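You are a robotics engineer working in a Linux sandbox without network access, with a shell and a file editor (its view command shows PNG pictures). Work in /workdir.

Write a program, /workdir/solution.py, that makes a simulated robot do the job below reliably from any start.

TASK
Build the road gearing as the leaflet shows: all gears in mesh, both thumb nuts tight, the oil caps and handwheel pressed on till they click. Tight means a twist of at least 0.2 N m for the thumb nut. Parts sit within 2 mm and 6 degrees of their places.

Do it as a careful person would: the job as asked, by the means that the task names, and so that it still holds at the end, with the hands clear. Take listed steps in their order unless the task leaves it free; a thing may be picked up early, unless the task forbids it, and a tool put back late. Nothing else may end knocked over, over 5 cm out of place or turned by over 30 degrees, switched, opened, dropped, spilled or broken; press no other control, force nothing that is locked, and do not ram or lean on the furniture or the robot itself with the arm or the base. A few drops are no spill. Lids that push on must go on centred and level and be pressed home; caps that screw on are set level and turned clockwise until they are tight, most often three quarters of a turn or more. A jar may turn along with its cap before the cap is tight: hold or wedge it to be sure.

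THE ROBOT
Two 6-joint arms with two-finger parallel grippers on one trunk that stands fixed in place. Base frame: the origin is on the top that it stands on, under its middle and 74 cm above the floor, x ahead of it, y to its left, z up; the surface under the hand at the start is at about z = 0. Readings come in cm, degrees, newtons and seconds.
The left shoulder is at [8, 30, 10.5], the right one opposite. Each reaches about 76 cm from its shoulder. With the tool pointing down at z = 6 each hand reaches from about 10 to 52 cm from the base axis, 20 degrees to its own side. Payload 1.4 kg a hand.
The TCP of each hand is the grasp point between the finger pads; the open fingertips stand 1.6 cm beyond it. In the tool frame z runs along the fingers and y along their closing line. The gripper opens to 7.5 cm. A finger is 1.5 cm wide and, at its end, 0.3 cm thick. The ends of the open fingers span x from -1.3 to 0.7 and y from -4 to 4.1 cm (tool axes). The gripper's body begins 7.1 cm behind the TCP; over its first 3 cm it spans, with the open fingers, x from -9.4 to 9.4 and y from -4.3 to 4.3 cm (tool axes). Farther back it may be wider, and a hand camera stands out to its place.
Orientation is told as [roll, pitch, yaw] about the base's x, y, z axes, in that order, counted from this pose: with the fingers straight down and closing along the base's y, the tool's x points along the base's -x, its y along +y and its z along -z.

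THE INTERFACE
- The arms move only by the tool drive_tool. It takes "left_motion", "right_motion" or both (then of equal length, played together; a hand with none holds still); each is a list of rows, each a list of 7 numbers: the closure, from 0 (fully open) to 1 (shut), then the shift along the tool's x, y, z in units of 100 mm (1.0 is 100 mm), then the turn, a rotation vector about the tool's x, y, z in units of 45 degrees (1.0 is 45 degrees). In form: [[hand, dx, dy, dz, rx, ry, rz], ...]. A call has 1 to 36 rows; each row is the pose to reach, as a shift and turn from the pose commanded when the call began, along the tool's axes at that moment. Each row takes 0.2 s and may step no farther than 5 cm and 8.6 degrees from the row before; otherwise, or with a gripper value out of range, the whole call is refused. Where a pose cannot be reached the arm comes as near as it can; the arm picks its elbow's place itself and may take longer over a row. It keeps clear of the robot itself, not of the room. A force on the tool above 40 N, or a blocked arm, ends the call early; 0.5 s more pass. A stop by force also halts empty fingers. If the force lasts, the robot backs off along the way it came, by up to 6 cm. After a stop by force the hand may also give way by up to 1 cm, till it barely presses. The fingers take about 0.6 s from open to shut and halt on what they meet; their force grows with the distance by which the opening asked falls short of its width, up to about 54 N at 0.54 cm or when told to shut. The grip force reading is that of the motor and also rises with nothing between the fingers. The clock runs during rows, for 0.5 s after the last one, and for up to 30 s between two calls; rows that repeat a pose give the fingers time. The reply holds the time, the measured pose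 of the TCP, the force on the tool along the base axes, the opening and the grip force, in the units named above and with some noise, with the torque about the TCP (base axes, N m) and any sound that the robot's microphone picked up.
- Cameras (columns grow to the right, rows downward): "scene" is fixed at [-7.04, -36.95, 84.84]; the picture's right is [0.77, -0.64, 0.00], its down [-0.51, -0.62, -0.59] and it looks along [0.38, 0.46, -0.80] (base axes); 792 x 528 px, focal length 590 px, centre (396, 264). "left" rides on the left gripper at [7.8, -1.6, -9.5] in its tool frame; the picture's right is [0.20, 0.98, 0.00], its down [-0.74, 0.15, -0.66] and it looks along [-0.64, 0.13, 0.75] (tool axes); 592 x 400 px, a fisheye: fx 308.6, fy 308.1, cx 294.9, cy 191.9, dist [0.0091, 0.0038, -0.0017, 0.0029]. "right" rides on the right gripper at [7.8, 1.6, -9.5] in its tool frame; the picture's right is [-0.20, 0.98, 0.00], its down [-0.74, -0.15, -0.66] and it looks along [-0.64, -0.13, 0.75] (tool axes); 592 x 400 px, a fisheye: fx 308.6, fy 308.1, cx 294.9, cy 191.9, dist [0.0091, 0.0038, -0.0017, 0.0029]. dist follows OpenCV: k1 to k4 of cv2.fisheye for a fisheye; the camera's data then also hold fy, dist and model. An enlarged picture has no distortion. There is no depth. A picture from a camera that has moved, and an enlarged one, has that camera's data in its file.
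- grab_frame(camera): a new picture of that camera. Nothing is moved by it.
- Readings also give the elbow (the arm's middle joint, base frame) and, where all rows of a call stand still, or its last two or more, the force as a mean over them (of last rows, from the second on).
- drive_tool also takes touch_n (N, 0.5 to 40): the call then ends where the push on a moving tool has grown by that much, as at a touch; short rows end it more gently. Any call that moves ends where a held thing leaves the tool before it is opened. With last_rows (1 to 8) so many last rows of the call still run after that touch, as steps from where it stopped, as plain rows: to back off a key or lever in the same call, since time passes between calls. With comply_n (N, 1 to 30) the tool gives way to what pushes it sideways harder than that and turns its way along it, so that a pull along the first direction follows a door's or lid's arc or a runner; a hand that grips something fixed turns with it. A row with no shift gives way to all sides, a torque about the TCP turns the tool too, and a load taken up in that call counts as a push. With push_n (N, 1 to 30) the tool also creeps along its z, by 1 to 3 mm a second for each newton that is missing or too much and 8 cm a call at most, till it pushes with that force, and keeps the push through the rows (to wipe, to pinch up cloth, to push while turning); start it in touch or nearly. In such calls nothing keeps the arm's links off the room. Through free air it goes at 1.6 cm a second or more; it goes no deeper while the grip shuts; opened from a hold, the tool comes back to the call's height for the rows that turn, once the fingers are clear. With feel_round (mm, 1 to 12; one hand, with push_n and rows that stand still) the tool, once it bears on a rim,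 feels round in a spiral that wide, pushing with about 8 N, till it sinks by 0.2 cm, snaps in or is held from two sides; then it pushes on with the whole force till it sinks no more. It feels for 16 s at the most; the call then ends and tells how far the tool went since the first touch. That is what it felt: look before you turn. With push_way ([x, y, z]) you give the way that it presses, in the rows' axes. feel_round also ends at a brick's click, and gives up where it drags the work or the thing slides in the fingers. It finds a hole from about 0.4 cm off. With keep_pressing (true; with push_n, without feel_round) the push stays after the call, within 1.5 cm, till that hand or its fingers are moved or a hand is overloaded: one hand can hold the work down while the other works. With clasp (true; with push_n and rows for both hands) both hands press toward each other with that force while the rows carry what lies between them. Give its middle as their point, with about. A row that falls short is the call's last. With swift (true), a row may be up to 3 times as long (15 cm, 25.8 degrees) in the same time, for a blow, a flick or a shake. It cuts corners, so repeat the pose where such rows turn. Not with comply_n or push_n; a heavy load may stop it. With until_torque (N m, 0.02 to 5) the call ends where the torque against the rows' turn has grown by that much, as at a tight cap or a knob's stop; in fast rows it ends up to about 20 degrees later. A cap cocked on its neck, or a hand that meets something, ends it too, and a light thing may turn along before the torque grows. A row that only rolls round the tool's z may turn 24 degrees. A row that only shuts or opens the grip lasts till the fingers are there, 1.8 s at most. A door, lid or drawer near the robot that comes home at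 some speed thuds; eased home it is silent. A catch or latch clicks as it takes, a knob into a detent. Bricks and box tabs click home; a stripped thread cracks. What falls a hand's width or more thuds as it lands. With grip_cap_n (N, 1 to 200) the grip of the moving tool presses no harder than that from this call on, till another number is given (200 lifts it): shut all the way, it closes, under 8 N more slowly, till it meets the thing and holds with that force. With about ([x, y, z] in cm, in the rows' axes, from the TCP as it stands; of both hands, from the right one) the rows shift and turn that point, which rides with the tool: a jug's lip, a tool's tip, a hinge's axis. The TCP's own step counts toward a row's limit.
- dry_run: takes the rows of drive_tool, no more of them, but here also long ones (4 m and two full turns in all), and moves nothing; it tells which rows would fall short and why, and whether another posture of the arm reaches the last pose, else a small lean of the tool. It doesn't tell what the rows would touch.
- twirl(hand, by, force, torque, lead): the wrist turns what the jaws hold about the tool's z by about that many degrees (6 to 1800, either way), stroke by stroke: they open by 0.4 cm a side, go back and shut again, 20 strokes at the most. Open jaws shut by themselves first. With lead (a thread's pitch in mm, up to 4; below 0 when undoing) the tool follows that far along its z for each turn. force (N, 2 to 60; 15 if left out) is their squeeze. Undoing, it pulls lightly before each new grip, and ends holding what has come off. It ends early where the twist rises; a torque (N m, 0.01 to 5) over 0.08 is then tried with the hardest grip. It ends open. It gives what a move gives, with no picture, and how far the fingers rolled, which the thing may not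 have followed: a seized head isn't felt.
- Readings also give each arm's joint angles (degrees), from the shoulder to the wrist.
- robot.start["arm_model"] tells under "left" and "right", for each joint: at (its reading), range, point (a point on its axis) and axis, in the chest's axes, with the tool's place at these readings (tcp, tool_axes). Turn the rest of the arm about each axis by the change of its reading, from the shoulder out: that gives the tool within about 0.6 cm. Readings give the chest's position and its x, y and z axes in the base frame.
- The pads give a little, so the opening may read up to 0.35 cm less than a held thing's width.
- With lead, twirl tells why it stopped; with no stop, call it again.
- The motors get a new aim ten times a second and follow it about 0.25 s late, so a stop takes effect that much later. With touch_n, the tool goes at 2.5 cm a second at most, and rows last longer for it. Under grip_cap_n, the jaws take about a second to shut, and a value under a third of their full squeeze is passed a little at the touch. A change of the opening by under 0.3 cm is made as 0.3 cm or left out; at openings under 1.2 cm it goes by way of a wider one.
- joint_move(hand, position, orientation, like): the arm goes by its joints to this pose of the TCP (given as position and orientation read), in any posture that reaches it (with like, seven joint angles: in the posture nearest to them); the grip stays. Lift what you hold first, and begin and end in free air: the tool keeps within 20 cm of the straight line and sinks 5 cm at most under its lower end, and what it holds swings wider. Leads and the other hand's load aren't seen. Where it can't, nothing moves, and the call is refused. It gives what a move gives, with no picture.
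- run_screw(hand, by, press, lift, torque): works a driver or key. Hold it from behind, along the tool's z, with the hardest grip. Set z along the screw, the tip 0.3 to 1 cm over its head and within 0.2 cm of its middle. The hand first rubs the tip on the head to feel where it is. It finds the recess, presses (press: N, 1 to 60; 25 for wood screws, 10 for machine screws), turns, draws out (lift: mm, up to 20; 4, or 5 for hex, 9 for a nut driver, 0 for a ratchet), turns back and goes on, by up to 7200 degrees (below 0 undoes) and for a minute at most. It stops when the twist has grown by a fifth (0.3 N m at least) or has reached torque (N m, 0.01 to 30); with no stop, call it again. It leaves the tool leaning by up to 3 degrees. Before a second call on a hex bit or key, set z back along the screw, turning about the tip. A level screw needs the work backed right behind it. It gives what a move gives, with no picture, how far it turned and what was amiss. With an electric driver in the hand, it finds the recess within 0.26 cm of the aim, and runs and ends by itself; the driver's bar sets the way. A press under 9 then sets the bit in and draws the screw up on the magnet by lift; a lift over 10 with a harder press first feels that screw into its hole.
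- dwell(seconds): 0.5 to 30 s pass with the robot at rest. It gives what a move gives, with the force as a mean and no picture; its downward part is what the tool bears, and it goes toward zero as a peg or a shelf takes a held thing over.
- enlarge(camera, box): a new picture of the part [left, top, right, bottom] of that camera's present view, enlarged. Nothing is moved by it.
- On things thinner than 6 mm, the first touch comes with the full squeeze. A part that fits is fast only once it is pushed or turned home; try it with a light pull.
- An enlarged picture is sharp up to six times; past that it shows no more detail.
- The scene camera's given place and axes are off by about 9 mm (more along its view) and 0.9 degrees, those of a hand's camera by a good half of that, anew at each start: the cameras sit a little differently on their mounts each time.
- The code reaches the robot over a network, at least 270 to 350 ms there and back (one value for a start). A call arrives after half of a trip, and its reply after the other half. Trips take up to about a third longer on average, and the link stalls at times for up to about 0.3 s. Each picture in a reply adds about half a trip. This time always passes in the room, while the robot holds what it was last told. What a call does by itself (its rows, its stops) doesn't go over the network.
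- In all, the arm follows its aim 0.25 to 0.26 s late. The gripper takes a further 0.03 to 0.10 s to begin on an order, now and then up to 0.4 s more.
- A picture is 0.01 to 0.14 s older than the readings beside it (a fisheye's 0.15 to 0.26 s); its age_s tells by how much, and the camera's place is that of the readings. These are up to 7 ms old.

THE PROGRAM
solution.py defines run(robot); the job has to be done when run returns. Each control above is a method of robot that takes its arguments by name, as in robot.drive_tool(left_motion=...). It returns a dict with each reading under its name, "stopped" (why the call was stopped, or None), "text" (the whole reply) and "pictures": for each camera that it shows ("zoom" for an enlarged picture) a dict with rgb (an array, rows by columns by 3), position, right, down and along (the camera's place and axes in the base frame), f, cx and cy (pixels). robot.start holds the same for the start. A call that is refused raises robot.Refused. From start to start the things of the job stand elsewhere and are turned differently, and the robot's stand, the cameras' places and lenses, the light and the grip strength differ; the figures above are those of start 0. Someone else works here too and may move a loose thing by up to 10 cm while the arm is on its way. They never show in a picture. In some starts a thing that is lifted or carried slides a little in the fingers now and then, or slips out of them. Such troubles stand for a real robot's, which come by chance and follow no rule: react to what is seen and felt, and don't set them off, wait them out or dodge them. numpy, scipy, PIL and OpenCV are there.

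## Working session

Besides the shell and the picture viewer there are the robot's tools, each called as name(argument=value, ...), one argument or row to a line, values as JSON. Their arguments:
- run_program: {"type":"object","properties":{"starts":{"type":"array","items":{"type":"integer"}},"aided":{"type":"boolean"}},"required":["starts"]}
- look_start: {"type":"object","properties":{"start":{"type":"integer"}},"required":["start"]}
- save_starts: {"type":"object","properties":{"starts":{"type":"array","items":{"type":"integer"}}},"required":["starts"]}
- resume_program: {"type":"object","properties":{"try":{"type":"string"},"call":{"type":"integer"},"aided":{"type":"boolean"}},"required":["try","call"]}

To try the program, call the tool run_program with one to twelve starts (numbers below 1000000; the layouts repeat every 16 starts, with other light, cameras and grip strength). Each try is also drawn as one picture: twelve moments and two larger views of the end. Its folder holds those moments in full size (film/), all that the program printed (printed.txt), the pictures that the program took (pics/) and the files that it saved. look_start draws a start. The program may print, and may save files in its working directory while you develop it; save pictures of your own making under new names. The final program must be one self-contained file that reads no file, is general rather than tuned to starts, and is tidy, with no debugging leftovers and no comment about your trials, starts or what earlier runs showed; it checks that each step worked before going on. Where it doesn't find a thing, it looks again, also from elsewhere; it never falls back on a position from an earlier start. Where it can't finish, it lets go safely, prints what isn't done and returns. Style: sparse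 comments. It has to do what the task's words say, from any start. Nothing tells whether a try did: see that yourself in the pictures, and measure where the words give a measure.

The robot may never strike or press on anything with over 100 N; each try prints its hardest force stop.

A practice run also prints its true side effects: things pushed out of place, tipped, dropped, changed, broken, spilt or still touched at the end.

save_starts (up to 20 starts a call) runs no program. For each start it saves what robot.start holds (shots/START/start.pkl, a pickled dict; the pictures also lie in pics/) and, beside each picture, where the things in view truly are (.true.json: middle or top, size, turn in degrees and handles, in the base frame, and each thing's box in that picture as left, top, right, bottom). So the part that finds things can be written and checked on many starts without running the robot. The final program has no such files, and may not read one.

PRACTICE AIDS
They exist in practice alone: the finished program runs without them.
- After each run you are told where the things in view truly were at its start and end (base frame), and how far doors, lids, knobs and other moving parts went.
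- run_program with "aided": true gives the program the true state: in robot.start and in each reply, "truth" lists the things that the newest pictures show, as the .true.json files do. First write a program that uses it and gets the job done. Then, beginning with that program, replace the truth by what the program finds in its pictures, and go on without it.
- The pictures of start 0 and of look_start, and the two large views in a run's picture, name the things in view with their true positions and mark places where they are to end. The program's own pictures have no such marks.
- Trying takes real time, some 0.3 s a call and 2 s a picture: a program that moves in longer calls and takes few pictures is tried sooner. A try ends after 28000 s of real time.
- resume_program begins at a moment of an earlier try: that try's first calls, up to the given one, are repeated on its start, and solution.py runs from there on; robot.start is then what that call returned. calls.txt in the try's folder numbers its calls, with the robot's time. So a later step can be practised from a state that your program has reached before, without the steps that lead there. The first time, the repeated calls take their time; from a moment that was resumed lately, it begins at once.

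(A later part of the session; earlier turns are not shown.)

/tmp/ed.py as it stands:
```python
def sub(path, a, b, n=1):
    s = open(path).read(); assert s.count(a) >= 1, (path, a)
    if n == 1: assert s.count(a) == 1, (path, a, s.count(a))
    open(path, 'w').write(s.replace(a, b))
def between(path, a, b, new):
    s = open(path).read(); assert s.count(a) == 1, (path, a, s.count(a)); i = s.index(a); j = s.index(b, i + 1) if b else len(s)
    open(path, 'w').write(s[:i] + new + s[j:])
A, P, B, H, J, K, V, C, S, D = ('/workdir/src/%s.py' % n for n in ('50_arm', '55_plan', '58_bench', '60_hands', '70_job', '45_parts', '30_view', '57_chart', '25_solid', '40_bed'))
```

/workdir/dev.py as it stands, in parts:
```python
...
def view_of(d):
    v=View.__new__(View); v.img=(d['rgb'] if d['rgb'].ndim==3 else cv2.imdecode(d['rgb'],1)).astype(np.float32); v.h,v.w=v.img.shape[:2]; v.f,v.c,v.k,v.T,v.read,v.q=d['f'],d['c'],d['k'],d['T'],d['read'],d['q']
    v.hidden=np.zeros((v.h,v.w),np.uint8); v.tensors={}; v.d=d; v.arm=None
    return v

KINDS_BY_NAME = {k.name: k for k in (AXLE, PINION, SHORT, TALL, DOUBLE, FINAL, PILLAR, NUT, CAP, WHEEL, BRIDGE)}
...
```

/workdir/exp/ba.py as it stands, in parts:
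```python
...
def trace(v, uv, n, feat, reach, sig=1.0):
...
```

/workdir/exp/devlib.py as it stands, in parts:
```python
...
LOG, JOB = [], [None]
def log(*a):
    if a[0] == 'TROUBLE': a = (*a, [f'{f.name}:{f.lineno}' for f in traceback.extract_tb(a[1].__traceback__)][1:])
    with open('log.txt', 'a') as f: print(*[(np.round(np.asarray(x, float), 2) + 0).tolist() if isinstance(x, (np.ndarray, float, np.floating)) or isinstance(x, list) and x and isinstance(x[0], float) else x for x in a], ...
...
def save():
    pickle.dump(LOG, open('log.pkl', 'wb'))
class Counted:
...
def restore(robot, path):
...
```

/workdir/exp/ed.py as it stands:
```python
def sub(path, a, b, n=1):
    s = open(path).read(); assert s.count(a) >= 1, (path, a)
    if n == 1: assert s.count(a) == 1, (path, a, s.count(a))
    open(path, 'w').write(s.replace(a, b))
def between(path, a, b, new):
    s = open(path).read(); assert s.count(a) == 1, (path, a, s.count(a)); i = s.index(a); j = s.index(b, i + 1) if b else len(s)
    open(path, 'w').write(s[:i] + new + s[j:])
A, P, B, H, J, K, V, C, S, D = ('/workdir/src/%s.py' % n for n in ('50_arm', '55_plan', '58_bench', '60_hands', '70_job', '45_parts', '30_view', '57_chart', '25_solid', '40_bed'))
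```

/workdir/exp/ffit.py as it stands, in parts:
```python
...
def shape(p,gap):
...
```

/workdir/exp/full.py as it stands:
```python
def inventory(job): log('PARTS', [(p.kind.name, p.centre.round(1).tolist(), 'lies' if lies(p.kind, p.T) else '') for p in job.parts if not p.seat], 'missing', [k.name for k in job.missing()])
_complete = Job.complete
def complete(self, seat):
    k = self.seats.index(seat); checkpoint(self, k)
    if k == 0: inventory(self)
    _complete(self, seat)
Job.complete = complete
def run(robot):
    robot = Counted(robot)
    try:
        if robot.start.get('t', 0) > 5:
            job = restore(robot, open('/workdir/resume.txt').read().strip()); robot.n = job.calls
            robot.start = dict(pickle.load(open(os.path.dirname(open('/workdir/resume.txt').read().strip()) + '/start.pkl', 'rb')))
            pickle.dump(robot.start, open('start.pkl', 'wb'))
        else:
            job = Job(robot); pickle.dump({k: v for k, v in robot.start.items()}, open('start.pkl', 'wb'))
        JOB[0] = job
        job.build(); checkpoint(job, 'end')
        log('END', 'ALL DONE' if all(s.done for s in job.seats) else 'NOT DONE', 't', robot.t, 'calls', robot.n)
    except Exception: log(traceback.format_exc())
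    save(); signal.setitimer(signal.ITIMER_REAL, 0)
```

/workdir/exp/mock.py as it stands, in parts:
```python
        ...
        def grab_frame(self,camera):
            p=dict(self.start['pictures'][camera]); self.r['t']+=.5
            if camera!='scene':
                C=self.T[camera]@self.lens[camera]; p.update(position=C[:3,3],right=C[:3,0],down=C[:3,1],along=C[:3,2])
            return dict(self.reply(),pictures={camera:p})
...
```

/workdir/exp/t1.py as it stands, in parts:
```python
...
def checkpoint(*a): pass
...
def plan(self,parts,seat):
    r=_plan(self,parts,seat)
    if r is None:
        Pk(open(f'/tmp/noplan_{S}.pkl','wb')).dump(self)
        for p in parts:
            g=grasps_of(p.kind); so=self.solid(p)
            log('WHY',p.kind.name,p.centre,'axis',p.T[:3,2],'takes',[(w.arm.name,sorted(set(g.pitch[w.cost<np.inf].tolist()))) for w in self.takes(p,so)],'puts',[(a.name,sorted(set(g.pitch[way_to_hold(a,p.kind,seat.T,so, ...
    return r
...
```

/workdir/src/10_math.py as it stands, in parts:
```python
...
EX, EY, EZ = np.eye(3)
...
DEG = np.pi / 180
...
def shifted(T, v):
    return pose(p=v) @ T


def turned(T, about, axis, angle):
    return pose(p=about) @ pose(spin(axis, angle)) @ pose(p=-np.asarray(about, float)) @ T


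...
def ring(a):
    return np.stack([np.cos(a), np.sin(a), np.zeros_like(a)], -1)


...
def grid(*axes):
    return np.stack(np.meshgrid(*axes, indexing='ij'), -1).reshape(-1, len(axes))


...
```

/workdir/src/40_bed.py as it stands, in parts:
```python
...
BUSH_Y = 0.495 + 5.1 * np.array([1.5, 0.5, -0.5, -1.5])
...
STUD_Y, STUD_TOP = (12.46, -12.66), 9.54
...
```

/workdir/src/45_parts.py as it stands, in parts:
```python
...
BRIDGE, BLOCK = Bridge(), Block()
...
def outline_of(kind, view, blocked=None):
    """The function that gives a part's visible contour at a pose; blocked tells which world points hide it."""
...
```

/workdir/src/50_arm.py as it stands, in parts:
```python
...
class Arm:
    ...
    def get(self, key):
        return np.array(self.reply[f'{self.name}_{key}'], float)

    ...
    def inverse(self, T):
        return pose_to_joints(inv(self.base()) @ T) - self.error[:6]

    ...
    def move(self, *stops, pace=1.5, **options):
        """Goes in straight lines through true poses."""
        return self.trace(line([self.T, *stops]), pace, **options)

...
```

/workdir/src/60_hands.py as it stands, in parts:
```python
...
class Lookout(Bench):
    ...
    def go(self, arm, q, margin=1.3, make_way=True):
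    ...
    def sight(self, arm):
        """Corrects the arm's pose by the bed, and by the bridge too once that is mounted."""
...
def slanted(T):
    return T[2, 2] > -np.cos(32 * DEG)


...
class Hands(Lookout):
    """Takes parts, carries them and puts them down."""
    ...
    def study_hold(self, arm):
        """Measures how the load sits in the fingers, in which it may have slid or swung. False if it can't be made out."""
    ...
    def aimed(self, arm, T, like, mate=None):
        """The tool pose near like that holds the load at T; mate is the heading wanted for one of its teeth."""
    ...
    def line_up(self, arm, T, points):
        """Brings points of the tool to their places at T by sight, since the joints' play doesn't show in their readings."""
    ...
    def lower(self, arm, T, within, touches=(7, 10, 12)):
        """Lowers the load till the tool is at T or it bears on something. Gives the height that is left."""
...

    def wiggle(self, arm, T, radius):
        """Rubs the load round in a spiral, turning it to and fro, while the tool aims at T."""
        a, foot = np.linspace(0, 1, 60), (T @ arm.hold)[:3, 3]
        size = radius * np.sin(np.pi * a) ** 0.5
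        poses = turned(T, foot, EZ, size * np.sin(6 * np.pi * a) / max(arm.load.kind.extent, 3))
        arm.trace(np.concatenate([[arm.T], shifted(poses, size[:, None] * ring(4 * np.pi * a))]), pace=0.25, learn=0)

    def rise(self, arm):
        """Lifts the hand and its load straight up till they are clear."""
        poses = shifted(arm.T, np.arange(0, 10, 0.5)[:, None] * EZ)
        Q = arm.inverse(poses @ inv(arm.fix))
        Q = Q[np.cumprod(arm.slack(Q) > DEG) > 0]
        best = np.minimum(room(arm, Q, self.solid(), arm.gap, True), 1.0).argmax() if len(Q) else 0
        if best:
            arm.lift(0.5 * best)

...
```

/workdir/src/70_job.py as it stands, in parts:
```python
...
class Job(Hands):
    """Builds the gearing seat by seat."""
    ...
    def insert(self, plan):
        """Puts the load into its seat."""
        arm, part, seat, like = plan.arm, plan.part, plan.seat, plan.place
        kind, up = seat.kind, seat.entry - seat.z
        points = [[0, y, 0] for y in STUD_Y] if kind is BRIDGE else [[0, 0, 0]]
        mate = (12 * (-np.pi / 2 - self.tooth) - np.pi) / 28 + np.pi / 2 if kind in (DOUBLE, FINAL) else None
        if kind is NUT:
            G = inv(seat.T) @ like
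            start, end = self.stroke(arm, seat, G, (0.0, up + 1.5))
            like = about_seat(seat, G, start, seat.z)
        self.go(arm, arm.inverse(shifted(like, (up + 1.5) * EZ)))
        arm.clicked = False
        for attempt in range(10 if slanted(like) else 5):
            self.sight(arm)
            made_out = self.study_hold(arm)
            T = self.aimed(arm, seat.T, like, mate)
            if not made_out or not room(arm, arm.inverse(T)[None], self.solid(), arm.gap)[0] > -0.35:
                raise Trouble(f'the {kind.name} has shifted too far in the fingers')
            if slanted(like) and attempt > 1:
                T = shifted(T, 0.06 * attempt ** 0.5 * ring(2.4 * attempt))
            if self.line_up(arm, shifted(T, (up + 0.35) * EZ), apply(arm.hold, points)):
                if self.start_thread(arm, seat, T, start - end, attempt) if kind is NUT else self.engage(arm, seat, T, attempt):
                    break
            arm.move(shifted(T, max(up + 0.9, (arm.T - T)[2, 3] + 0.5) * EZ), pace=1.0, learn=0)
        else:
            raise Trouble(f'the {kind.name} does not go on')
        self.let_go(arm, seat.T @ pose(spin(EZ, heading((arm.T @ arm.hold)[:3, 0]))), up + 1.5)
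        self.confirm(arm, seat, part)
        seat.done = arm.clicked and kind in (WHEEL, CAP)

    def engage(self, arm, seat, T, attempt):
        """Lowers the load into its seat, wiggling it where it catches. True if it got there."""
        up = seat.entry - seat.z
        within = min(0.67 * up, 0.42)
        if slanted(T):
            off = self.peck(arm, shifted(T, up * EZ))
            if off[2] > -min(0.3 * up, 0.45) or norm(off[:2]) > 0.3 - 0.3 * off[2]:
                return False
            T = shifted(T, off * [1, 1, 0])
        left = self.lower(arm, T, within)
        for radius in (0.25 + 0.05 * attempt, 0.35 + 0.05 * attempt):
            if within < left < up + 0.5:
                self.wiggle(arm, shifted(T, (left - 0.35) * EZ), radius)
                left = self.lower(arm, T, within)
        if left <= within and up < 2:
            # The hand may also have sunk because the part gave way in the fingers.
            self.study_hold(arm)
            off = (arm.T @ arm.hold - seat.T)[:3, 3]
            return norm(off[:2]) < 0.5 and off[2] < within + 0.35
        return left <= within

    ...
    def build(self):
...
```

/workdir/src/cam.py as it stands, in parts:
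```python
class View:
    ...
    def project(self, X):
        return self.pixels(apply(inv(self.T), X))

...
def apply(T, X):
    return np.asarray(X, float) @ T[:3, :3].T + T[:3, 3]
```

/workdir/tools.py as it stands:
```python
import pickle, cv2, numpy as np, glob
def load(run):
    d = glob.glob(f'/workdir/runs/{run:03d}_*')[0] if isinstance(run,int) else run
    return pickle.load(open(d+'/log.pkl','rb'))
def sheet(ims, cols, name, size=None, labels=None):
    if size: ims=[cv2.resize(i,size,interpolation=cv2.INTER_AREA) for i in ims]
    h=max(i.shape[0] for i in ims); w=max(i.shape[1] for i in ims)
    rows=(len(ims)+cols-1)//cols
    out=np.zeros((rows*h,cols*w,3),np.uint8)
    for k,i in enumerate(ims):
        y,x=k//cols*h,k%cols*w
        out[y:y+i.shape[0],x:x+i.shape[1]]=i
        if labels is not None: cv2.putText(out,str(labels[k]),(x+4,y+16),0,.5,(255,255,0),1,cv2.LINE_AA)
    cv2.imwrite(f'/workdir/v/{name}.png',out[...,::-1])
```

```bash
cd /workdir && for r in 029_start231 029_start226; do ./lt $r 11 200 110 | awk '/^CHECKPOINT 12/{exit} 1' | grep -vE "stopped|#" | sed -E 's/ F \[.*//' | tr -s ' ' | tr '\n' ';' | cut -c1-2300; echo; echo; done
```

```text
CHECKPOINT 11 call 363 t 660.0 real 461; look [0.61] [0.07, 0.2, 0.14];MOUNT bearing bridge 0.0 left cost 0.72 from [11.02, 0.06, 1.82] to [0.0, 0.0, 7.8] slant [12.32, 6.0] t 665.1; look [0.42] [-0.28, 0.49, -0.08]; descent [0.05, -0.12, 0.03]; gap 2.44 of 2.4 force 52.1 [0.5, 0.7, 0.2]; hold 0.38 foot [-0.26, -0.07, -0.03] turn [-0.07, 0.68, -0.2]; at [[-0.04, 0.05, -0.08], [-0.11, 0.05, -0.12]]; at [[0.02, -0.11, 0.08], [0.0, -0.11, 0.13]]; at [[0.03, 0.0, -0.09], [0.07, 0.0, -0.06]]; lower [-0.02, -0.03, 2.58]; lower [0.02, 0.02, 2.58]; lower [-0.04, 0.0, 2.58]; lower [-0.08, -0.08, 2.57]; lower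 [-0.02, 0.0, 2.62]; lower [-0.07, -0.05, 2.58]; lower [0.03, 0.09, 2.58]; lower [-0.02, 0.09, 2.57]; lower [-0.08, 0.05, 2.6]; hold 0.39 foot [-0.21, -0.01, 0.16] turn [0.12, 2.29, -0.22]; at [[-0.07, 0.18, -0.08], [-0.08, 0.18, -0.38]]; at [[0.01, -0.01, -0.01], [-0.02, -0.01, 0.08]]; lower [0.05, 0.03, 2.44]; lower [-0.02, 0.01, 2.45]; lower [0.0, 0.03, 2.45]; lower [-0.09, 0.06, 2.45]; lower [-0.1, 0.08, 2.45]; lower [-0.11, 0.03, 2.43]; lower [0.08, 0.23, 1.48]; lower [0.02, 0.19, 1.47]; lower [-0.02, 0.18, 1.47]; hold 0.38 foot [-0.03, -0.01, 0.21] turn [0.21, 4.97, 0.5]; at [[-0.1, 0.0, -0.15], [-0.08, 0.01, -0.29]]; lower [-0.01, 0.14, 0.14]; placed [-0.04, -0.04, -0.1] tilt 0.6 0.46;


CHECKPOINT 11 call 401 t 715.3 real 506; look [0.56] [0.13, 0.38, 0.07];MOUNT bearing bridge 0.0 left cost 1.81 from [11.15, 0.28, 1.36] to [0.0, 0.0, 7.8] slant [12.68, 6.0] t 720.5; look [0.5] [-0.06, -0.61, -0.3]; descent [-0.05, 0.03, -0.01]; gap 2.46 of 2.4 force 49.9 [0.5, 0.1, 0.5]; hold 0.42 foot [-0.11, 0.07, -0.11] turn [0.08, -0.85, -0.04]; at [[-0.04, -0.03, 0.03], [-0.11, -0.03, 0.07]]; at [[-0.01, -0.01, -0.02], [0.07, -0.01, -0.03]]; lower [0.02, 0.09, 2.0]; lower [-0.07, 0.01, 1.83]; lower [-0.11, 0.13, 1.83]; lower [0.05, 0.17, 1.83]; lower [0.03, 0.16, 1.83]; lower [-0.02, 0.09, 1.83]; lower [-0.02, -0.07, 1.82]; lower [0.0, -0.07, 1.8]; lower [-0.03, -0.07, 1.81]; hold 0.43 foot [-0.12, -0.06, -0.03] turn [-0.16, 0.44, -0.04]; at [[-0.05, -0.09, -0.03], [0.03, -0.09, 0.01]]; at [[0.11, -0.01, 0.06], [-0.04, -0.01, 0.07]]; at [[0.0, 0.04, -0.12], [0.0, 0.04, -0.11]]; lower [0.05, -0.02, 1.85]; lower [-0.01, -0.01, 1.85]; lower [-0.17, 0.01, 1.85]; lower [0.12, -0.02, 1.85]; lower [-0.07, -0.03, 1.83]; lower [-0.08, 0.01, 1.82]; lower [0.0, 0.04, 1.85]; lower [0.02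, 0.08, 1.84]; lower [-0.09, 0.08, 1.84]; hold 0.44 foot [0.02, -0.02, -0.03] turn [-0.2, 0.08, 0.08]; at [[-0.07, 0.05, -0.08], [-0.01, 0.05, -0.2]]; lower [-0.04, -0.04, 1.86]; lower [0.0, -0.02, 1.87]; lower [-0.05, -0.01, 1.86]; lower [-0.07, 0.16, 1.88]; lower [-0.14, 0.1, 1.87]; lower [-0.15, 0.11, 1.87]; lower [-0.16, 0.03, 1.87]; lower [-0.09, 0.08, 1.86]; lower [-0.14, 0.06, 1.86]; hold 0.45 foot [0.0, 0.01, -0.01] turn [-0.14, 0.1, -0.04]; at [[-0.04, -0.01, -0.02], [-0.16, -0.01, 0.0]]; at [[-0.05, 0.01, 0.08], [0.01, 0.01, 0.08]]; lower [-0.04, -0.04, 1.9]; lower [0.0, 0.01, 1.89]; lower [-0.19, -0.02, 1.88]; lower [-0.03, -0.04, 1.88]; lower [-0.01, -0.03, 1.88]; lower [-0.01, 0.0, 1.89]; lower [0.04, 0.08, 1.87]; lower [-0.04, 0.01, 1.88]; lower [0.02, 0.05, 1.87]; hold 0.46 foot [0.01, -0.01, -0.03] turn [-0.19, 0.08, -0.01]; at [[-0.03, 0.01, -0.09], [-0.04, 0.01, 0.03]]; lower [0.01, 0.01, 1.89]; lower [-0.08, 0.01, 1.88]; lower [-0.27, 0.03, 1.92]; lower [-0.05, 0.09, 1.88]; lower [-0.07, 0.07, 1.88]; lower [-0.09, 0.08, 1.89]; lower [0.0, 0.01, 1.89]; lower [-0.05, 0.05, 1.9]; lower [-0.06, 0.01, 1.87];TROUBLE the bearing bridge does not go on; hold 0.49 foot [-0.0
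```

```bash
cd /workdir && ./lt 029_start226 11 260 110 | awk '/^CHECKPOINT 12/{exit} 1' | grep -E "#|TROUBLE|MOUNT|RELAY|placed|hold|look" | tr -s ' ' | tr '\n' ';' | cut -c1-1500; awk '/^CHECKPOINT 11 /{p=1} /^CHECKPOINT 12/{exit} p' runs/029_start226/log.txt | grep -E "^  (bed|sight)" | head -24 | tr '\n' ';'; cat show; cat exp/z1.py
```

```text
 #175 look; look [0.56] [0.13, 0.38, 0.07];MOUNT bearing bridge 0.0 left cost 1.81 from [11.15, 0.28, 1.36] to [0.0, 0.0, 7.8] slant [12.68, 6.0] t 720.5; #176 look; look [0.5] [-0.06, -0.61, -0.3]; #178 hold; hold 0.42 foot [-0.11, 0.07, -0.11] turn [0.08, -0.85, -0.04]; #182 hold; hold 0.43 foot [-0.12, -0.06, -0.03] turn [-0.16, 0.44, -0.04]; #187 hold; hold 0.44 foot [0.02, -0.02, -0.03] turn [-0.2, 0.08, 0.08]; #190 hold; hold 0.45 foot [0.0, 0.01, -0.01] turn [-0.14, 0.1, -0.04]; #194 hold; hold 0.46 foot [0.01, -0.01, -0.03] turn [-0.19, 0.08, -0.01];TROUBLE the bearing bridge does not go on; #196 hold; hold 0.49 foot [-0.01, 0.04, -0.04] turn [-0.14, -0.4, -0.28]; #197 look; look [0.61] [-0.08, 0.22, -0.11];MOUNT bearing bridge 0.0 left cost 0.33 from [11.85, 0.62, 1.69] to [0.0, 0.0, 7.8] slant [6.46, 6.0] t 1016.3; #198 look; look [0.56] [0.05, 0.07, -0.4]; #200 hold; hold 0.44 foot [-0.17, -0.03, 0.05] turn [-0.07, -0.47, 0.1]; #203 hold; hold 0.46 foot [0.05, -0.01, -0.05] turn [-0.07, 1.1, -0.7]; #206 placed; placed [0.08, -0.04, -0.09] tilt 0.7 0.48;
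  bed 57 0.7;  sight [0.0, 0.14, -0.09] [-0.21, 0.01, -0.26];  bed 58 0.71;  sight [-0.01, 0.07, -0.08] [-0.12, -0.02, -0.12];  bed 57 0.69;  sight [0.0, 0.1, -0.08] [-0.15, 0.0, -0.23];  bed 58 0.79;  sight [-0.01, 0.09, -0.09] [-0.15, 0.0, -0.04];  bed 57 0.7;  sight [0.0, 0.09, -0.07] [-0.13, 0.03, -0.17];  bed 57 0.7;  sight [-0.01, 0.07, -0.08] [-0.12, -0.01, -0.09];  bed 58 0.72;  sight [-0.01, 0.08, -0.07] [-0.13, 0.0, -0.13];  bed 59 0.83;  sight [-0.01, 0.1, -0.09] [-0.16, -0.01, -0.06];  bed 58 0.75;  sight [-0.01, 0.06, -0.07] [-0.09, 0.01, -0.07];  bed 56 0.71;  sight [0.0, 0.1, -0.07] [-0.14, 0.04, -0.18];  bed 57 0.77;  sight [-0.01, 0.07, -0.06] [-0.1, -0.03, -0.13];  bed 57 0.7;  sight [-0.01, 0.04, -0.09] [-0.08, 0.01, -0.12];#!/bin/bash
# ./show RUNDIR "1 2 3" [cols] [size]
cd /workdir; ./py -c "
from dev import *
show('/workdir/runs/$1',[int(x) for x in '$2'.split()],'a',${3:-4},${4:-440})"
import sys
from dev import *
def crop(d, half=1.6, size=640, T=None, dots=True):
    v=view_of(d); kind=KINDS_BY_NAME[d['kind']]; T=d['fit'] if T is None else T
    c=apply(T,kind.middle); uv=v.project(c); r=half*v.scale(c); z=size/(2*r)
    M=np.array([[z,0,size/2-z*uv[0]],[0,z,size/2-z*uv[1]]])
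    im=cv2.warpAffine(np.clip(v.img,0,255).astype(np.uint8),M,(size,size),flags=cv2.INTER_CUBIC)
    if dots:
        for u in v.project(apply(T,outline_of(kind,v)(T).X)): cv2.circle(im,tuple(int(x*8) for x in M@[*u,1]),10,(0,255,255),-1,cv2.LINE_AA,3)
    return im
if __name__=='__main__':
    L=load('/workdir/runs/'+sys.argv[1]); ids=[int(x) for x in sys.argv[2].split()]
    sheet([crop(L[i],float(sys.argv[3]) if len(sys.argv)>3 else 1.6,int(sys.argv[4]) if len(sys.argv)>4 else 520) for i in ids],3,'a',None,[str(i) for i in ids])
```

```bash
cd /workdir && ./py - <<'EOF'
from dev import *
L=load('/workdir/runs/029_start226')
ims=[]
for i in (190,):
    d=L[i]; v=view_of(d); z=2.4
    im=cv2.resize(np.clip(v.img,0,255).astype(np.uint8),None,fx=z,fy=z,interpolation=cv2.INTER_CUBIC)
    T=d['fit']
    for u in v.project(apply(T,outline_of(BRIDGE,v)(T).X)): cv2.circle(im,tuple(int(x*8) for x in (u+.5)*z-.5),9,(255,255,0),-1,cv2.LINE_AA,3)
    for u in v.project(grid([0],STUD_Y,[9.54,8.5])): cv2.circle(im,tuple(int(x*8) for x in (u+.5)*z-.5),20,(255,0,255),-1,cv2.LINE_AA,3)
    ims.append(im); print(v.T[:3,3], d['tool'][:3,:3].round(2))
cv2.imwrite('v/a.png',np.hstack(ims)[...,::-1])
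EOF
```

```text
[-1.38  9.95 21.6 ] [[ 0.    1.   -0.02]
 [ 1.   -0.   -0.08]
 [-0.08 -0.02 -1.  ]]
```

View /workdir/v/a.png

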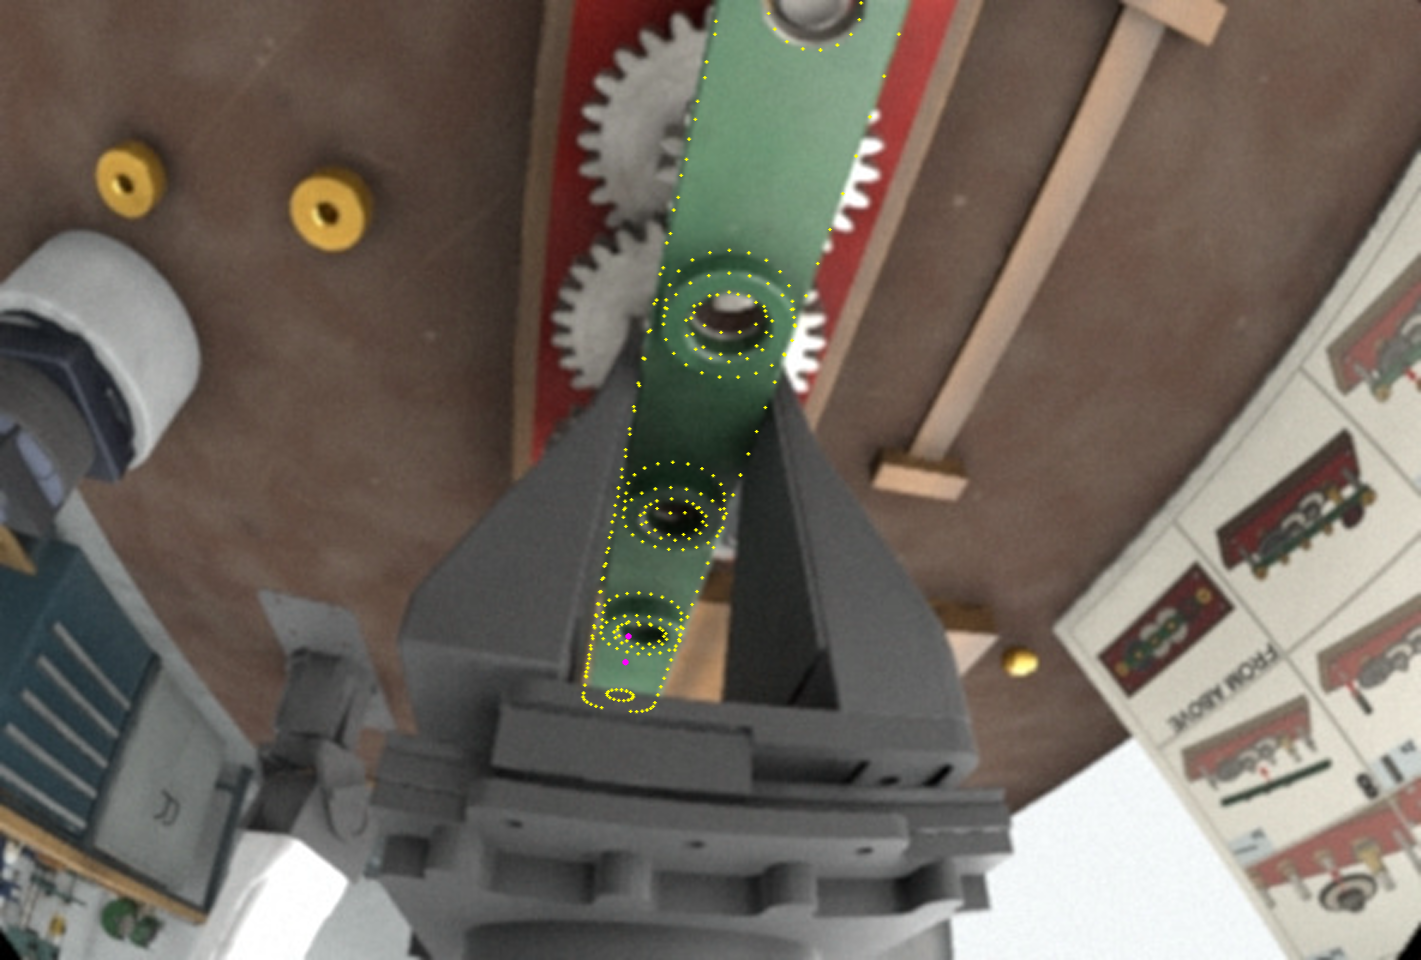

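```bash
cd /workdir && sed -n 82,90p src/10_math.py && ./py - <<'EOF'
from ed import *
between(H,"    def wiggle(self","    def rise(self",'''    def wiggle(self, arm, T, radius):
        """Rubs the load round in a spiral, turning it to and fro, while the tool aims at T."""
        a, held = np.linspace(0, 1, 90), T @ arm.hold
        size = radius * np.sin(np.pi * a) ** 0.5
        if arm.load.kind is BRIDGE:
            # It swings about the pinion shaft, which enters it first, and is rocked so as not to jam on the axles.
            poses = turned(T, apply(held, BUSH_Y[0] * EY), EZ, size * np.sin(6 * np.pi * a) / 8)
            poses = turned(poses, apply(held, BRIDGE.middle), EY, 3 * DEG * np.sin(8 * np.pi * a))
        else:
            poses = turned(T, held[:3, 3], EZ, size * np.sin(6 * np.pi * a) / max(arm.load.kind.extent, 3))
        arm.trace(np.concatenate([[arm.T], shifted(poses, size[:, None] * ring(4 * np.pi * a))]), 0.45 if arm.load.kind is BRIDGE else 0.25, learn=0)

''')
sub(J,'''        left = self.lower(arm, T, within)
        for radius in (0.25 + 0.05 * attempt, 0.35 + 0.05 * attempt):
            if within < left < up + 0.5:
                self.wiggle(arm, shifted(T, (left - 0.35) * EZ), radius)
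                left = self.lower(arm, T, within)
''','''        home, rounds = (-0.05, 4) if seat.kind is BRIDGE else (within, 2)
        left = self.lower(arm, T, home)
        for k in range(rounds):
            if home < left < up + 0.6:
                self.wiggle(arm, shifted(T, (left - 0.35) * EZ), 0.25 + 0.05 * attempt + 0.1 * k * (left > within))
                left = self.lower(arm, T, home)
''')
p='/workdir/exp/full.py'
between(p,"def run(robot)",None,'''def resumed(robot):
    lines = [l.split() for l in open('/workdir/resume.txt') if l.strip()]
    path = min(lines, key=lambda l: abs(float(l[1]) - robot.start['t']) if len(l) > 1 else 0)[0]
    job = restore(robot, path); robot.n = job.calls
    robot.start = dict(pickle.load(open(os.path.dirname(path) + '/start.pkl', 'rb')))
    pickle.dump(robot.start, open('start.pkl', 'wb'))
    return job
def run(robot):
    robot = Counted(robot)
    try:
        if robot.start.get('t', 0) > 5:
            job = resumed(robot)
        else:
            job = Job(robot); pickle.dump({k: v for k, v in robot.start.items()}, open('start.pkl', 'wb'))
        JOB[0] = job
        job.build(); checkpoint(job, 'end')
        log('END', 'ALL DONE' if all(s.done for s in job.seats) else 'NOT DONE', 't', robot.t, 'calls', robot.n)
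    except Exception: log(traceback.format_exc())
    save(); signal.setitimer(signal.ITIMER_REAL, 0)
''')
EOF
cat > exp/g2.py <<'EOF'
def truth(robot, names=('bridge', 'axle', 'pinion')):
    t = robot.grab_frame(camera='scene').get('truth') or []
    return [(x['name'][:4], x['centre'], x.get('tilt')) for x in t if any(k in str(x.get('name')) for k in names)]
_wiggle = Hands.wiggle; NW = [0]
def wiggle(self, *a): NW[0] += 1; log('  wiggle'); return _wiggle(self, *a)
Hands.wiggle = wiggle
def insert(self, plan):
    arm, seat, like = plan.arm, plan.seat, plan.place; up = seat.entry - seat.z
    self.go(arm, arm.inverse(shifted(like, (up + 1.5) * EZ)))
    for dx, dy, yaw in [(0, 0, 0), (0, 0, 1), (0, 0, -1), (.3, 0, 0), (-.3, 0, 0), (0, .35, 0), (0, -.35, 0), (0, 0, 0)]:
        self.sight(arm); self.study_hold(arm)
        T = shifted(turned(self.aimed(arm, seat.T, like), BUSH_Y[0] * EY, EZ, yaw * DEG), [dx, dy, 0])
        self.line_up(arm, shifted(T, (up + 0.35) * EZ), apply(arm.hold, [[0, y, 0] for y in STUD_Y]))
        NW[0] = 0; t = self.robot.t; ok = self.engage(arm, seat, T, 0)
        log('TRIAL', dx, dy, yaw, ok, 'wiggles', NW[0], 'left', ((arm.T - T) @ arm.hold)[2, 3], 't', self.robot.t - t, truth(self.robot, ['bridge']))
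        arm.move(shifted(T, max(up + 0.9, (arm.T - T)[2, 3] + 0.5) * EZ), pace=1.0, learn=0)
        log('   UP', truth(self.robot))
    raise KeyError
Job.insert = insert
EOF
./mk exp/full.py exp/g2.py; printf "/workdir/runs/029_start226/state_11.pkl 715.3\n/workdir/runs/029_start231/state_11.pkl 660\n/workdir/runs/029_start224/state_11.pkl 839\n" > resume.txt
```

```text
def shifted(T, v):
    return pose(p=v) @ T


def turned(T, about, axis, angle):
    return pose(p=about) @ pose(spin(axis, angle)) @ pose(p=-np.asarray(about, float)) @ T


def aligning(a, b):
```

resume_program(
  try="029_start226",
  call=401,
  aided=true,
)

```text
start 226: the program ran to its end; ended at 1272 s after 271 calls; force stops 0; side effects: gears bridge is still touched; picture: runs/033_start226/film.png
truly, at the start (base frame, cm): stub axle middle [34.5, -11.8, 3.7], turned -90.0 degrees; stub axle middle [34.5, -16.0, 3.7], turned -90.0 degrees; stub axle middle [34.5, -20.2, 3.7], turned -90.0 degrees; pinion shaft middle [24.5, -27.8, 4.1], turned -153.0 degrees; short spacer middle [43.7, 9.4, 0.5], turned -33.0 degrees; tall spacer middle [44.9, 21.2, 1.0], turned 1.0 degrees; double gear middle [20.4, 38.0, 1.6], turned 101.0 degrees; double gear middle [30.7, 48.0, 1.6], turned 86.0 degrees; final drive gear middle [33.0, 32.1, 1.1], turned -102.0 degrees; bearing bridge middle [36.5, 9.4, 1.9], turned -90.0 degrees; pillar middle [28.5, -12.5, 4.6], turned -90.0 degrees; pillar middle [28.5, -19.5, 4.6], turned -90.0 degrees; thumb nut middle [13.1, 7.4, 0.7], turned -59.0 degrees; oil cap middle [34.4, -28.8, 0.9], turned 65.0 degrees; oil cap middle [49.6, -14.2, 0.9], turned 4.0 degrees; oil cap middle [16.7, -23.0, 0.9], turned -40.0 degrees
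truly, at the end (base frame, cm): stub axle middle [25.5, 2.3, 5.3], turned -59.0 degrees; stub axle middle [25.5, 7.4, 5.3], turned -34.0 degrees; stub axle middle [25.5, 12.6, 5.3], turned 12.0 degrees; pinion shaft middle [25.5, 17.7, 6.2], turned -146.0 degrees; double gear middle [25.5, 12.6, 5.2], turned 76.0 degrees; double gear middle [25.5, 7.4, 6.2], turned 44.0 degrees; final drive gear middle [25.5, 2.3, 6.7], turned -109.0 degrees; bearing bridge middle [25.2, 9.7, 11.7], turned -90.0 degrees; pillar middle [25.6, 22.0, 5.2], turned -31.0 degrees; pillar middle [25.5, -3.2, 5.2], turned -14.0 degrees; thumb nut middle [13.1, 7.4, 0.7], turned -59.0 degrees; thumb nut middle [4.4, 8.0, 0.7], turned 102.0 degrees; oil cap middle [34.4, -28.8, 0.9], turned 65.0 degrees; oil cap middle [49.6, -14.2, 0.9], turned 4.0 degrees; spoke middle [22.6, -60.0, 1.8], turned -90.0 degrees; leaflet middle [59.9, 10.0, 13.3], turned -90.0 degrees
```

```bash
cd /workdir && cat > lb <<'EOF'
#!/bin/bash
awk '/^  lower/{gsub(/[\[\],]/,""); s=s " " $4} /^  wiggle/{s=s " W"} /^TRIAL/{print $0; print "      " s; s=""} /Error|TROUBLE/' /workdir/runs/$1/log.txt | cut -c1-170
EOF
chmod +x lb; ./lb 033_start226
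```

```text
TRIAL 0 0 0 True wiggles 4 left 0.04 t 65.1 [('bear', [25.5, 9.4, 8.5], 1)]
       2.42 2.21 2.21 W 0.08 0.09 0.06 W 0.07 0.06 0.05 W 0.06 0.05 0.03 W 0.06 0.05 0.04
TRIAL 0 0 1 True wiggles 4 left 0.06 t 65.7 [('bear', [25.5, 9.4, 8.5], 1)]
       1.26 1.25 1.25 W 0.07 0.06 0.07 W 0.08 0.07 0.06 W 0.07 0.06 0.06 W 0.08 0.07 0.06
TRIAL 0 0 -1 True wiggles 4 left -0.03 t 65.2 [('bear', [25.5, 9.4, 8.5], 2)]
       1.35 1.18 1.18 W -0.03 -0.03 -0.04 W -0.01 -0.02 -0.03 W -0.02 -0.03 -0.04 W -0.01 -0.02 -0.03
TRIAL 0.3 0 0 True wiggles 2 left -0.07 t 32.8 [('bear', [25.5, 9.4, 8.5], 0)]
       2.1 2.1 2.1 W 0.85 0.89 0.87 W -0.07
TRIAL -0.3 0 0 True wiggles 3 left -0.08 t 49.0 [('bear', [25.5, 9.4, 8.5], 1)]
       2.08 2.08 2.08 W 2.09 2.09 2.11 W 2.08 2.08 2.1 W -0.08
TRIAL 0 0.35 0 False wiggles 4 left 2.05 t 68.4 [('bear', [25.2, 9.8, 10.6], 2)]
       2.12 2.12 2.13 W 2.1 2.08 2.1 W 2.07 2.07 2.08 W 2.08 2.07 2.07 W 2.06 2.06 2.05
TRIAL 0 -0.35 0 True wiggles 1 left -0.11 t 20.0 [('bear', [25.5, 9.4, 8.5], 0)]
       2.05 2.07 2.05 W 0.59 -0.11
TRIAL 0 0 0 True wiggles 0 left -0.08 t 3.9 [('bear', [25.5, 9.4, 8.5], 1)]
       -0.08
    raise KeyError
KeyError
```

```bash
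cd /workdir && ./py - <<'EOF'
from ed import *
between(H,"    def wiggle(self","    def rise(self",'''    def wiggle(self, arm, T, radius):
        """Rubs the load round in a spiral, turning it to and fro, while the tool aims at T."""
        a, held, pace = np.linspace(0, 1, 90), T @ arm.hold, 0.25
        size = radius * np.sin(np.pi * a) ** 0.5
        poses = turned(T, held[:3, 3], EZ, size * np.sin(6 * np.pi * a) / max(arm.load.kind.extent, 3))
        if arm.load.kind is BRIDGE:
            # It swings about the pinion shaft, which enters it first, and is rocked and bobbed so as not to jam.
            poses = turned(T, apply(held, BUSH_Y[0] * EY), EZ, size * np.sin(6 * np.pi * a) / 8)
            poses = turned(poses, apply(held, BRIDGE.middle), EY, 3 * DEG * np.sin(8 * np.pi * a))
            poses, pace = shifted(poses, 0.4 * np.sin(14 * np.pi * a)[:, None] * EZ), 0.45
        arm.trace(np.concatenate([[arm.T], shifted(poses, size[:, None] * ring(4 * np.pi * a))]), pace, learn=0)

''')
between(J,"        home, rounds = (","        if left <= within and up < 2",'''        left = self.lower(arm, T, within)
        for k in range(4 if seat.kind is BRIDGE else 2):
            if within < left < up + 0.6:
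                self.wiggle(arm, shifted(T, (left - 0.35) * EZ), 0.25 + 0.05 * attempt + 0.1 * k)
                left = self.lower(arm, T, within)
        if seat.kind is BRIDGE and -0.1 < left <= within:
            self.wiggle(arm, shifted(T, -0.3 * EZ), 0.1)
''')
sub(J,'''            if slanted(like) and attempt > 1:
                T = shifted(T, 0.06 * attempt ** 0.5 * ring(2.4 * attempt))
''','''            if attempt > 1 and (slanted(like) or kind is BRIDGE):
                T = shifted(T, (0.12 if kind is BRIDGE else 0.06) * attempt ** 0.5 * ring(2.4 * attempt))
''')
sub('/workdir/exp/g2.py',"[(0, 0, 0), (0, 0, 1), (0, 0, -1), (.3, 0, 0), (-.3, 0, 0), (0, .35, 0), (0, -.35, 0), (0, 0, 0)]","[(0, 0, 0), (0, 0, 1.3), (0, 0, -1.3), (.4, 0, 0), (-.4, 0, 0), (0, .4, 0), (0, -.4, 0), (0, 0, 0)]")
EOF
./mk exp/full.py exp/g2.py
```

```text
(no output)
```

resume_program(
  try="029_start231",
  call=363,
  aided=true,
)

```text
start 231: the program ran to its end; ended at 1353 s after 303 calls; force stops 0; side effects: gears bridge is still touched; picture: runs/034_start231/film.png
truly, at the start (base frame, cm): stub axle middle [34.5, -11.8, 3.7], turned -90.0 degrees; stub axle middle [34.5, -16.0, 3.7], turned -90.0 degrees; stub axle middle [34.5, -20.2, 3.7], turned -90.0 degrees; pinion shaft middle [20.7, -29.1, 4.1], turned 114.0 degrees; short spacer middle [45.1, -1.6, 0.5], turned -45.0 degrees; tall spacer middle [27.4, 28.4, 1.0], turned 154.0 degrees; double gear middle [20.5, 40.9, 1.6], turned -89.0 degrees; double gear middle [31.3, 38.7, 1.6], turned -123.0 degrees; final drive gear middle [44.9, 30.2, 1.1], turned -80.0 degrees; bearing bridge middle [36.5, 9.4, 1.9], turned -90.0 degrees; pillar middle [28.5, -12.5, 4.6], turned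 -90.0 degrees; pillar middle [28.5, -19.5, 4.6], turned -90.0 degrees; thumb nut middle [46.1, 13.8, 0.7], turned 121.0 degrees; thumb nut middle [40.5, -0.7, 0.7], turned 80.0 degrees; oil cap middle [43.6, 7.2, 0.9], turned -26.0 degrees; oil cap middle [42.9, 0.0, 0.8], turned -24.0 degrees
truly, at the end (base frame, cm): pinion shaft middle [25.5, 17.7, 6.2], turned -146.0 degrees; double gear middle [25.4, 12.6, 5.2], turned 152.0 degrees; double gear middle [25.5, 7.4, 6.2], turned 104.0 degrees; final drive gear middle [25.5, 2.3, 6.7], turned -83.0 degrees; bearing bridge middle [25.1, 10.2, 11.4], turned -89.0 degrees; pillar middle [25.5, 22.0, 5.2], turned -31.0 degrees; pillar middle [25.6, -3.2, 5.2], turned -14.0 degrees; thumb nut middle [46.1, 13.8, 0.7], turned 121.0 degrees; thumb nut middle [40.5, -0.7, 0.7], turned 80.0 degrees; oil cap middle [43.6, 7.2, 0.9], turned -26.0 degrees; oil cap middle [42.9, 0.0, 0.8], turned -24.0 degrees; oil cap middle [16.3, -22.4, 0.9], turned -16.0 degrees; handwheel middle [42.5, -16.4, 2.9], turned -85.0 degrees; spoke middle [22.6, -60.0, 1.8], turned -90.0 degrees; spoke middle [19.0, -60.0, 1.8], turned -90.0 degrees; leaflet middle [60.7, 11.7, 13.3], turned -90.0 degrees
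```

```bash
cd /workdir && ./lb 034_start231; grep -E "^  hold|^  bed|UP" runs/034_start231/log.txt | cut -c1-200 | awk '/hold/{print} /UP/{print}' | head -20
```

```text
TRIAL 0 0 0 False wiggles 4 left 2.46 t 72.2 [('bear', [25.4, 8.2, 10.6], 2)]
       2.54 2.55 2.53 W 2.51 2.5 2.5 W 2.52 2.52 2.52 W 2.53 2.5 2.49 W 2.49 2.49 2.46
TRIAL 0 0 1.3 False wiggles 4 left 1.42 t 73.1 [('bear', [25.4, 9.3, 9.5], 4)]
       2.5 2.51 2.5 W 2.51 2.51 2.52 W 2.48 2.49 2.49 W 1.51 1.46 1.44 W 1.43 1.43 1.42
TRIAL 0 0 -1.3 True wiggles 4 left 0.19 t 62.8 [('bear', [25.5, 9.4, 8.5], 2)]
       2.38 2.41 2.42 W 2.36 2.39 2.39 W 2.36 2.35 2.35 W 0.2 W
TRIAL 0.4 0 0 True wiggles 4 left 0.07 t 61.6 [('bear', [25.5, 9.4, 8.5], 0)]
       2.27 2.28 2.23 W 2.28 2.26 2.29 W 1.12 1.08 1.06 W 0.07 W
TRIAL -0.4 0 0 True wiggles 3 left -0.04 t 45.3 [('bear', [25.5, 9.4, 8.5], 2)]
       2.14 2.15 2.16 W 0.9 0.9 0.91 W -0.05 W
TRIAL 0 0.4 0 False wiggles 4 left 2.02 t 72.4 [('bear', [25.2, 9.7, 10.6], 2)]
       2.07 2.07 2.07 W 2.06 2.06 2.06 W 2.03 2.03 2.02 W 2.01 2.01 2.01 W 2.02 2.02 2.02
TRIAL 0 -0.4 0 True wiggles 5 left -0.26 t 78.4 [('bear', [25.5, 9.4, 8.5], 1)]
       1.92 1.93 1.9 W 1.45 1.48 1.46 W 1.44 1.44 1.43 W 1.43 1.43 1.46 W 0.11 W
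TRIAL 0 0 0 True wiggles 1 left -0.29 t 21.2 [('bear', [25.5, 9.4, 8.5], 1)]
       1.92 1.89 1.89 W 0.42 -0.29
    raise KeyError
KeyError
  hold 0.35 foot [-0.1, -0.06, 0.04] turn [-0.06, 0.2, 0.19]
   UP [('stub', [25.5, 2.3, 5.3], 0), ('stub', [25.5, 7.4, 5.3], 0), ('stub', [25.5, 12.6, 5.3], 0), ('pini', [25.5, 17.7, 6.2], 0), ('bear', [25.3, 8.5, 10.9], 3)]
  hold 0.37 foot [-0.23, -0.03, 0.02] turn [0.03, 4.43, 0.14]
   UP [('stub', [25.5, 2.3, 5.3], 0), ('stub', [25.5, 7.4, 5.3], 0), ('stub', [25.5, 12.6, 5.3], 0), ('pini', [25.5, 17.7, 6.6], 1), ('bear', [25.5, 9.3, 9.9], 4)]
  hold 0.37 foot [-0.06, 0.04, 0.09] turn [0.12, 2.72, 0.43]
   UP [('stub', [25.5, 2.3, 5.3], 0), ('stub', [25.5, 7.4, 5.3], 0), ('stub', [25.5, 12.6, 5.3], 0), ('pini', [25.5, 17.7, 6.2], 0), ('bear', [24.9, 9.6, 10.8], 2)]
  hold 0.45 foot [-0.17, 0.01, 0.18] turn [-0.28, 0.04, -0.92]
   UP [('stub', [25.5, 2.3, 5.3], 0), ('stub', [25.5, 7.4, 5.3], 0), ('stub', [25.5, 12.6, 5.3], 0), ('pini', [25.5, 17.7, 6.2], 0), ('bear', [25.5, 9.7, 11.0], 2)]
  hold 0.46 foot [-0.17, 0.04, 0.16] turn [-0.15, 0.59, 0.12]
   UP [('stub', [25.5, 2.3, 5.3], 0), ('stub', [25.5, 7.4, 5.3], 0), ('stub', [25.5, 12.6, 5.3], 0), ('pini', [25.5, 17.7, 6.2], 0), ('bear', [24.8, 10.0, 11.0], 3)]
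  hold 0.46 foot [-0.03, 0.01, 0.09] turn [0.18, 0.2, 0.49]
   UP [('stub', [25.5, 2.3, 5.3], 0), ('stub', [25.5, 7.4, 5.3], 0), ('stub', [25.5, 12.6, 5.3], 0), ('pini', [25.5, 17.7, 6.2], 0), ('bear', [25.0, 10.3, 11.2], 4)]
  hold 0.45 foot [0.0, 0.02, 0.0] turn [-0.09, 2.15, -0.3]
   UP [('stub', [25.5, 2.3, 5.3], 0), ('stub', [25.5, 7.4, 5.3], 0), ('stub', [25.5, 12.6, 5.3], 0), ('pini', [25.5, 17.7, 6.2], 0), ('bear', [24.9, 9.7, 11.3], 2)]
  hold 0.4 foot [-0.12, -0.03, 0.06] turn [0.27, -0.27, 0.5]
   UP [('stub', [25.5, 2.3, 5.3], 0), ('stub', [25.5, 7.4, 5.3], 0), ('stub', [25.5, 12.6, 5.3], 0), ('pini', [25.5, 17.7, 6.2], 0), ('bear', [25.1, 10.2, 11.4], 3)]
```

```bash
cd /workdir && grep -E "look|hold" runs/034_start231/log.txt | head -8 | cut -c1-100; cat > exp/z2.py <<'EOF'
import sys
from dev import *
L=load('/workdir/runs/'+sys.argv[1]); ims=[]; z=float(sys.argv[3]) if len(sys.argv)>3 else 1.6
for i in map(int,sys.argv[2].split()):
    d=L[i]; v=view_of(d); k=z*592/v.w
    im=cv2.resize(np.clip(v.img,0,255).astype(np.uint8),None,fx=k,fy=k,interpolation=cv2.INTER_CUBIC)
    if d['fit'] is not None and d['kind']:
        T=d['fit']
        for u in v.project(apply(T,outline_of(KINDS_BY_NAME[d['kind']],v)(T).X)): cv2.circle(im,tuple(int(x*8) for x in (u+.5)*k-.5),8,(255,255,0),-1,cv2.LINE_AA,3)
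    ims.append(im)
h=max(i.shape[0] for i in ims); ims=[np.pad(i,((0,h-i.shape[0]),(0,0),(0,0))) for i in ims]
n=int(sys.argv[4]) if len(sys.argv)>4 else 2; ims+=[0*ims[0]]*(-len(ims)%n)
cv2.imwrite('v/a.png',np.vstack([np.hstack(ims[k:k+n]) for k in range(0,len(ims),n)])[...,::-1])
EOF
./py exp/z2.py 034_start231 "1 3" 1.5
```

```text
   #0 look
  look [0.62] [0.08, 0.22, 0.14]
   #1 look
  look [0.41] [-0.28, 0.46, -0.15]
   #3 hold
  hold 0.35 foot [-0.1, -0.06, 0.04] turn [-0.06, 0.2, 0.19]
   #6 hold
  hold 0.37 foot [-0.23, -0.03, 0.02] turn [0.03, 4.43, 0.14]
```

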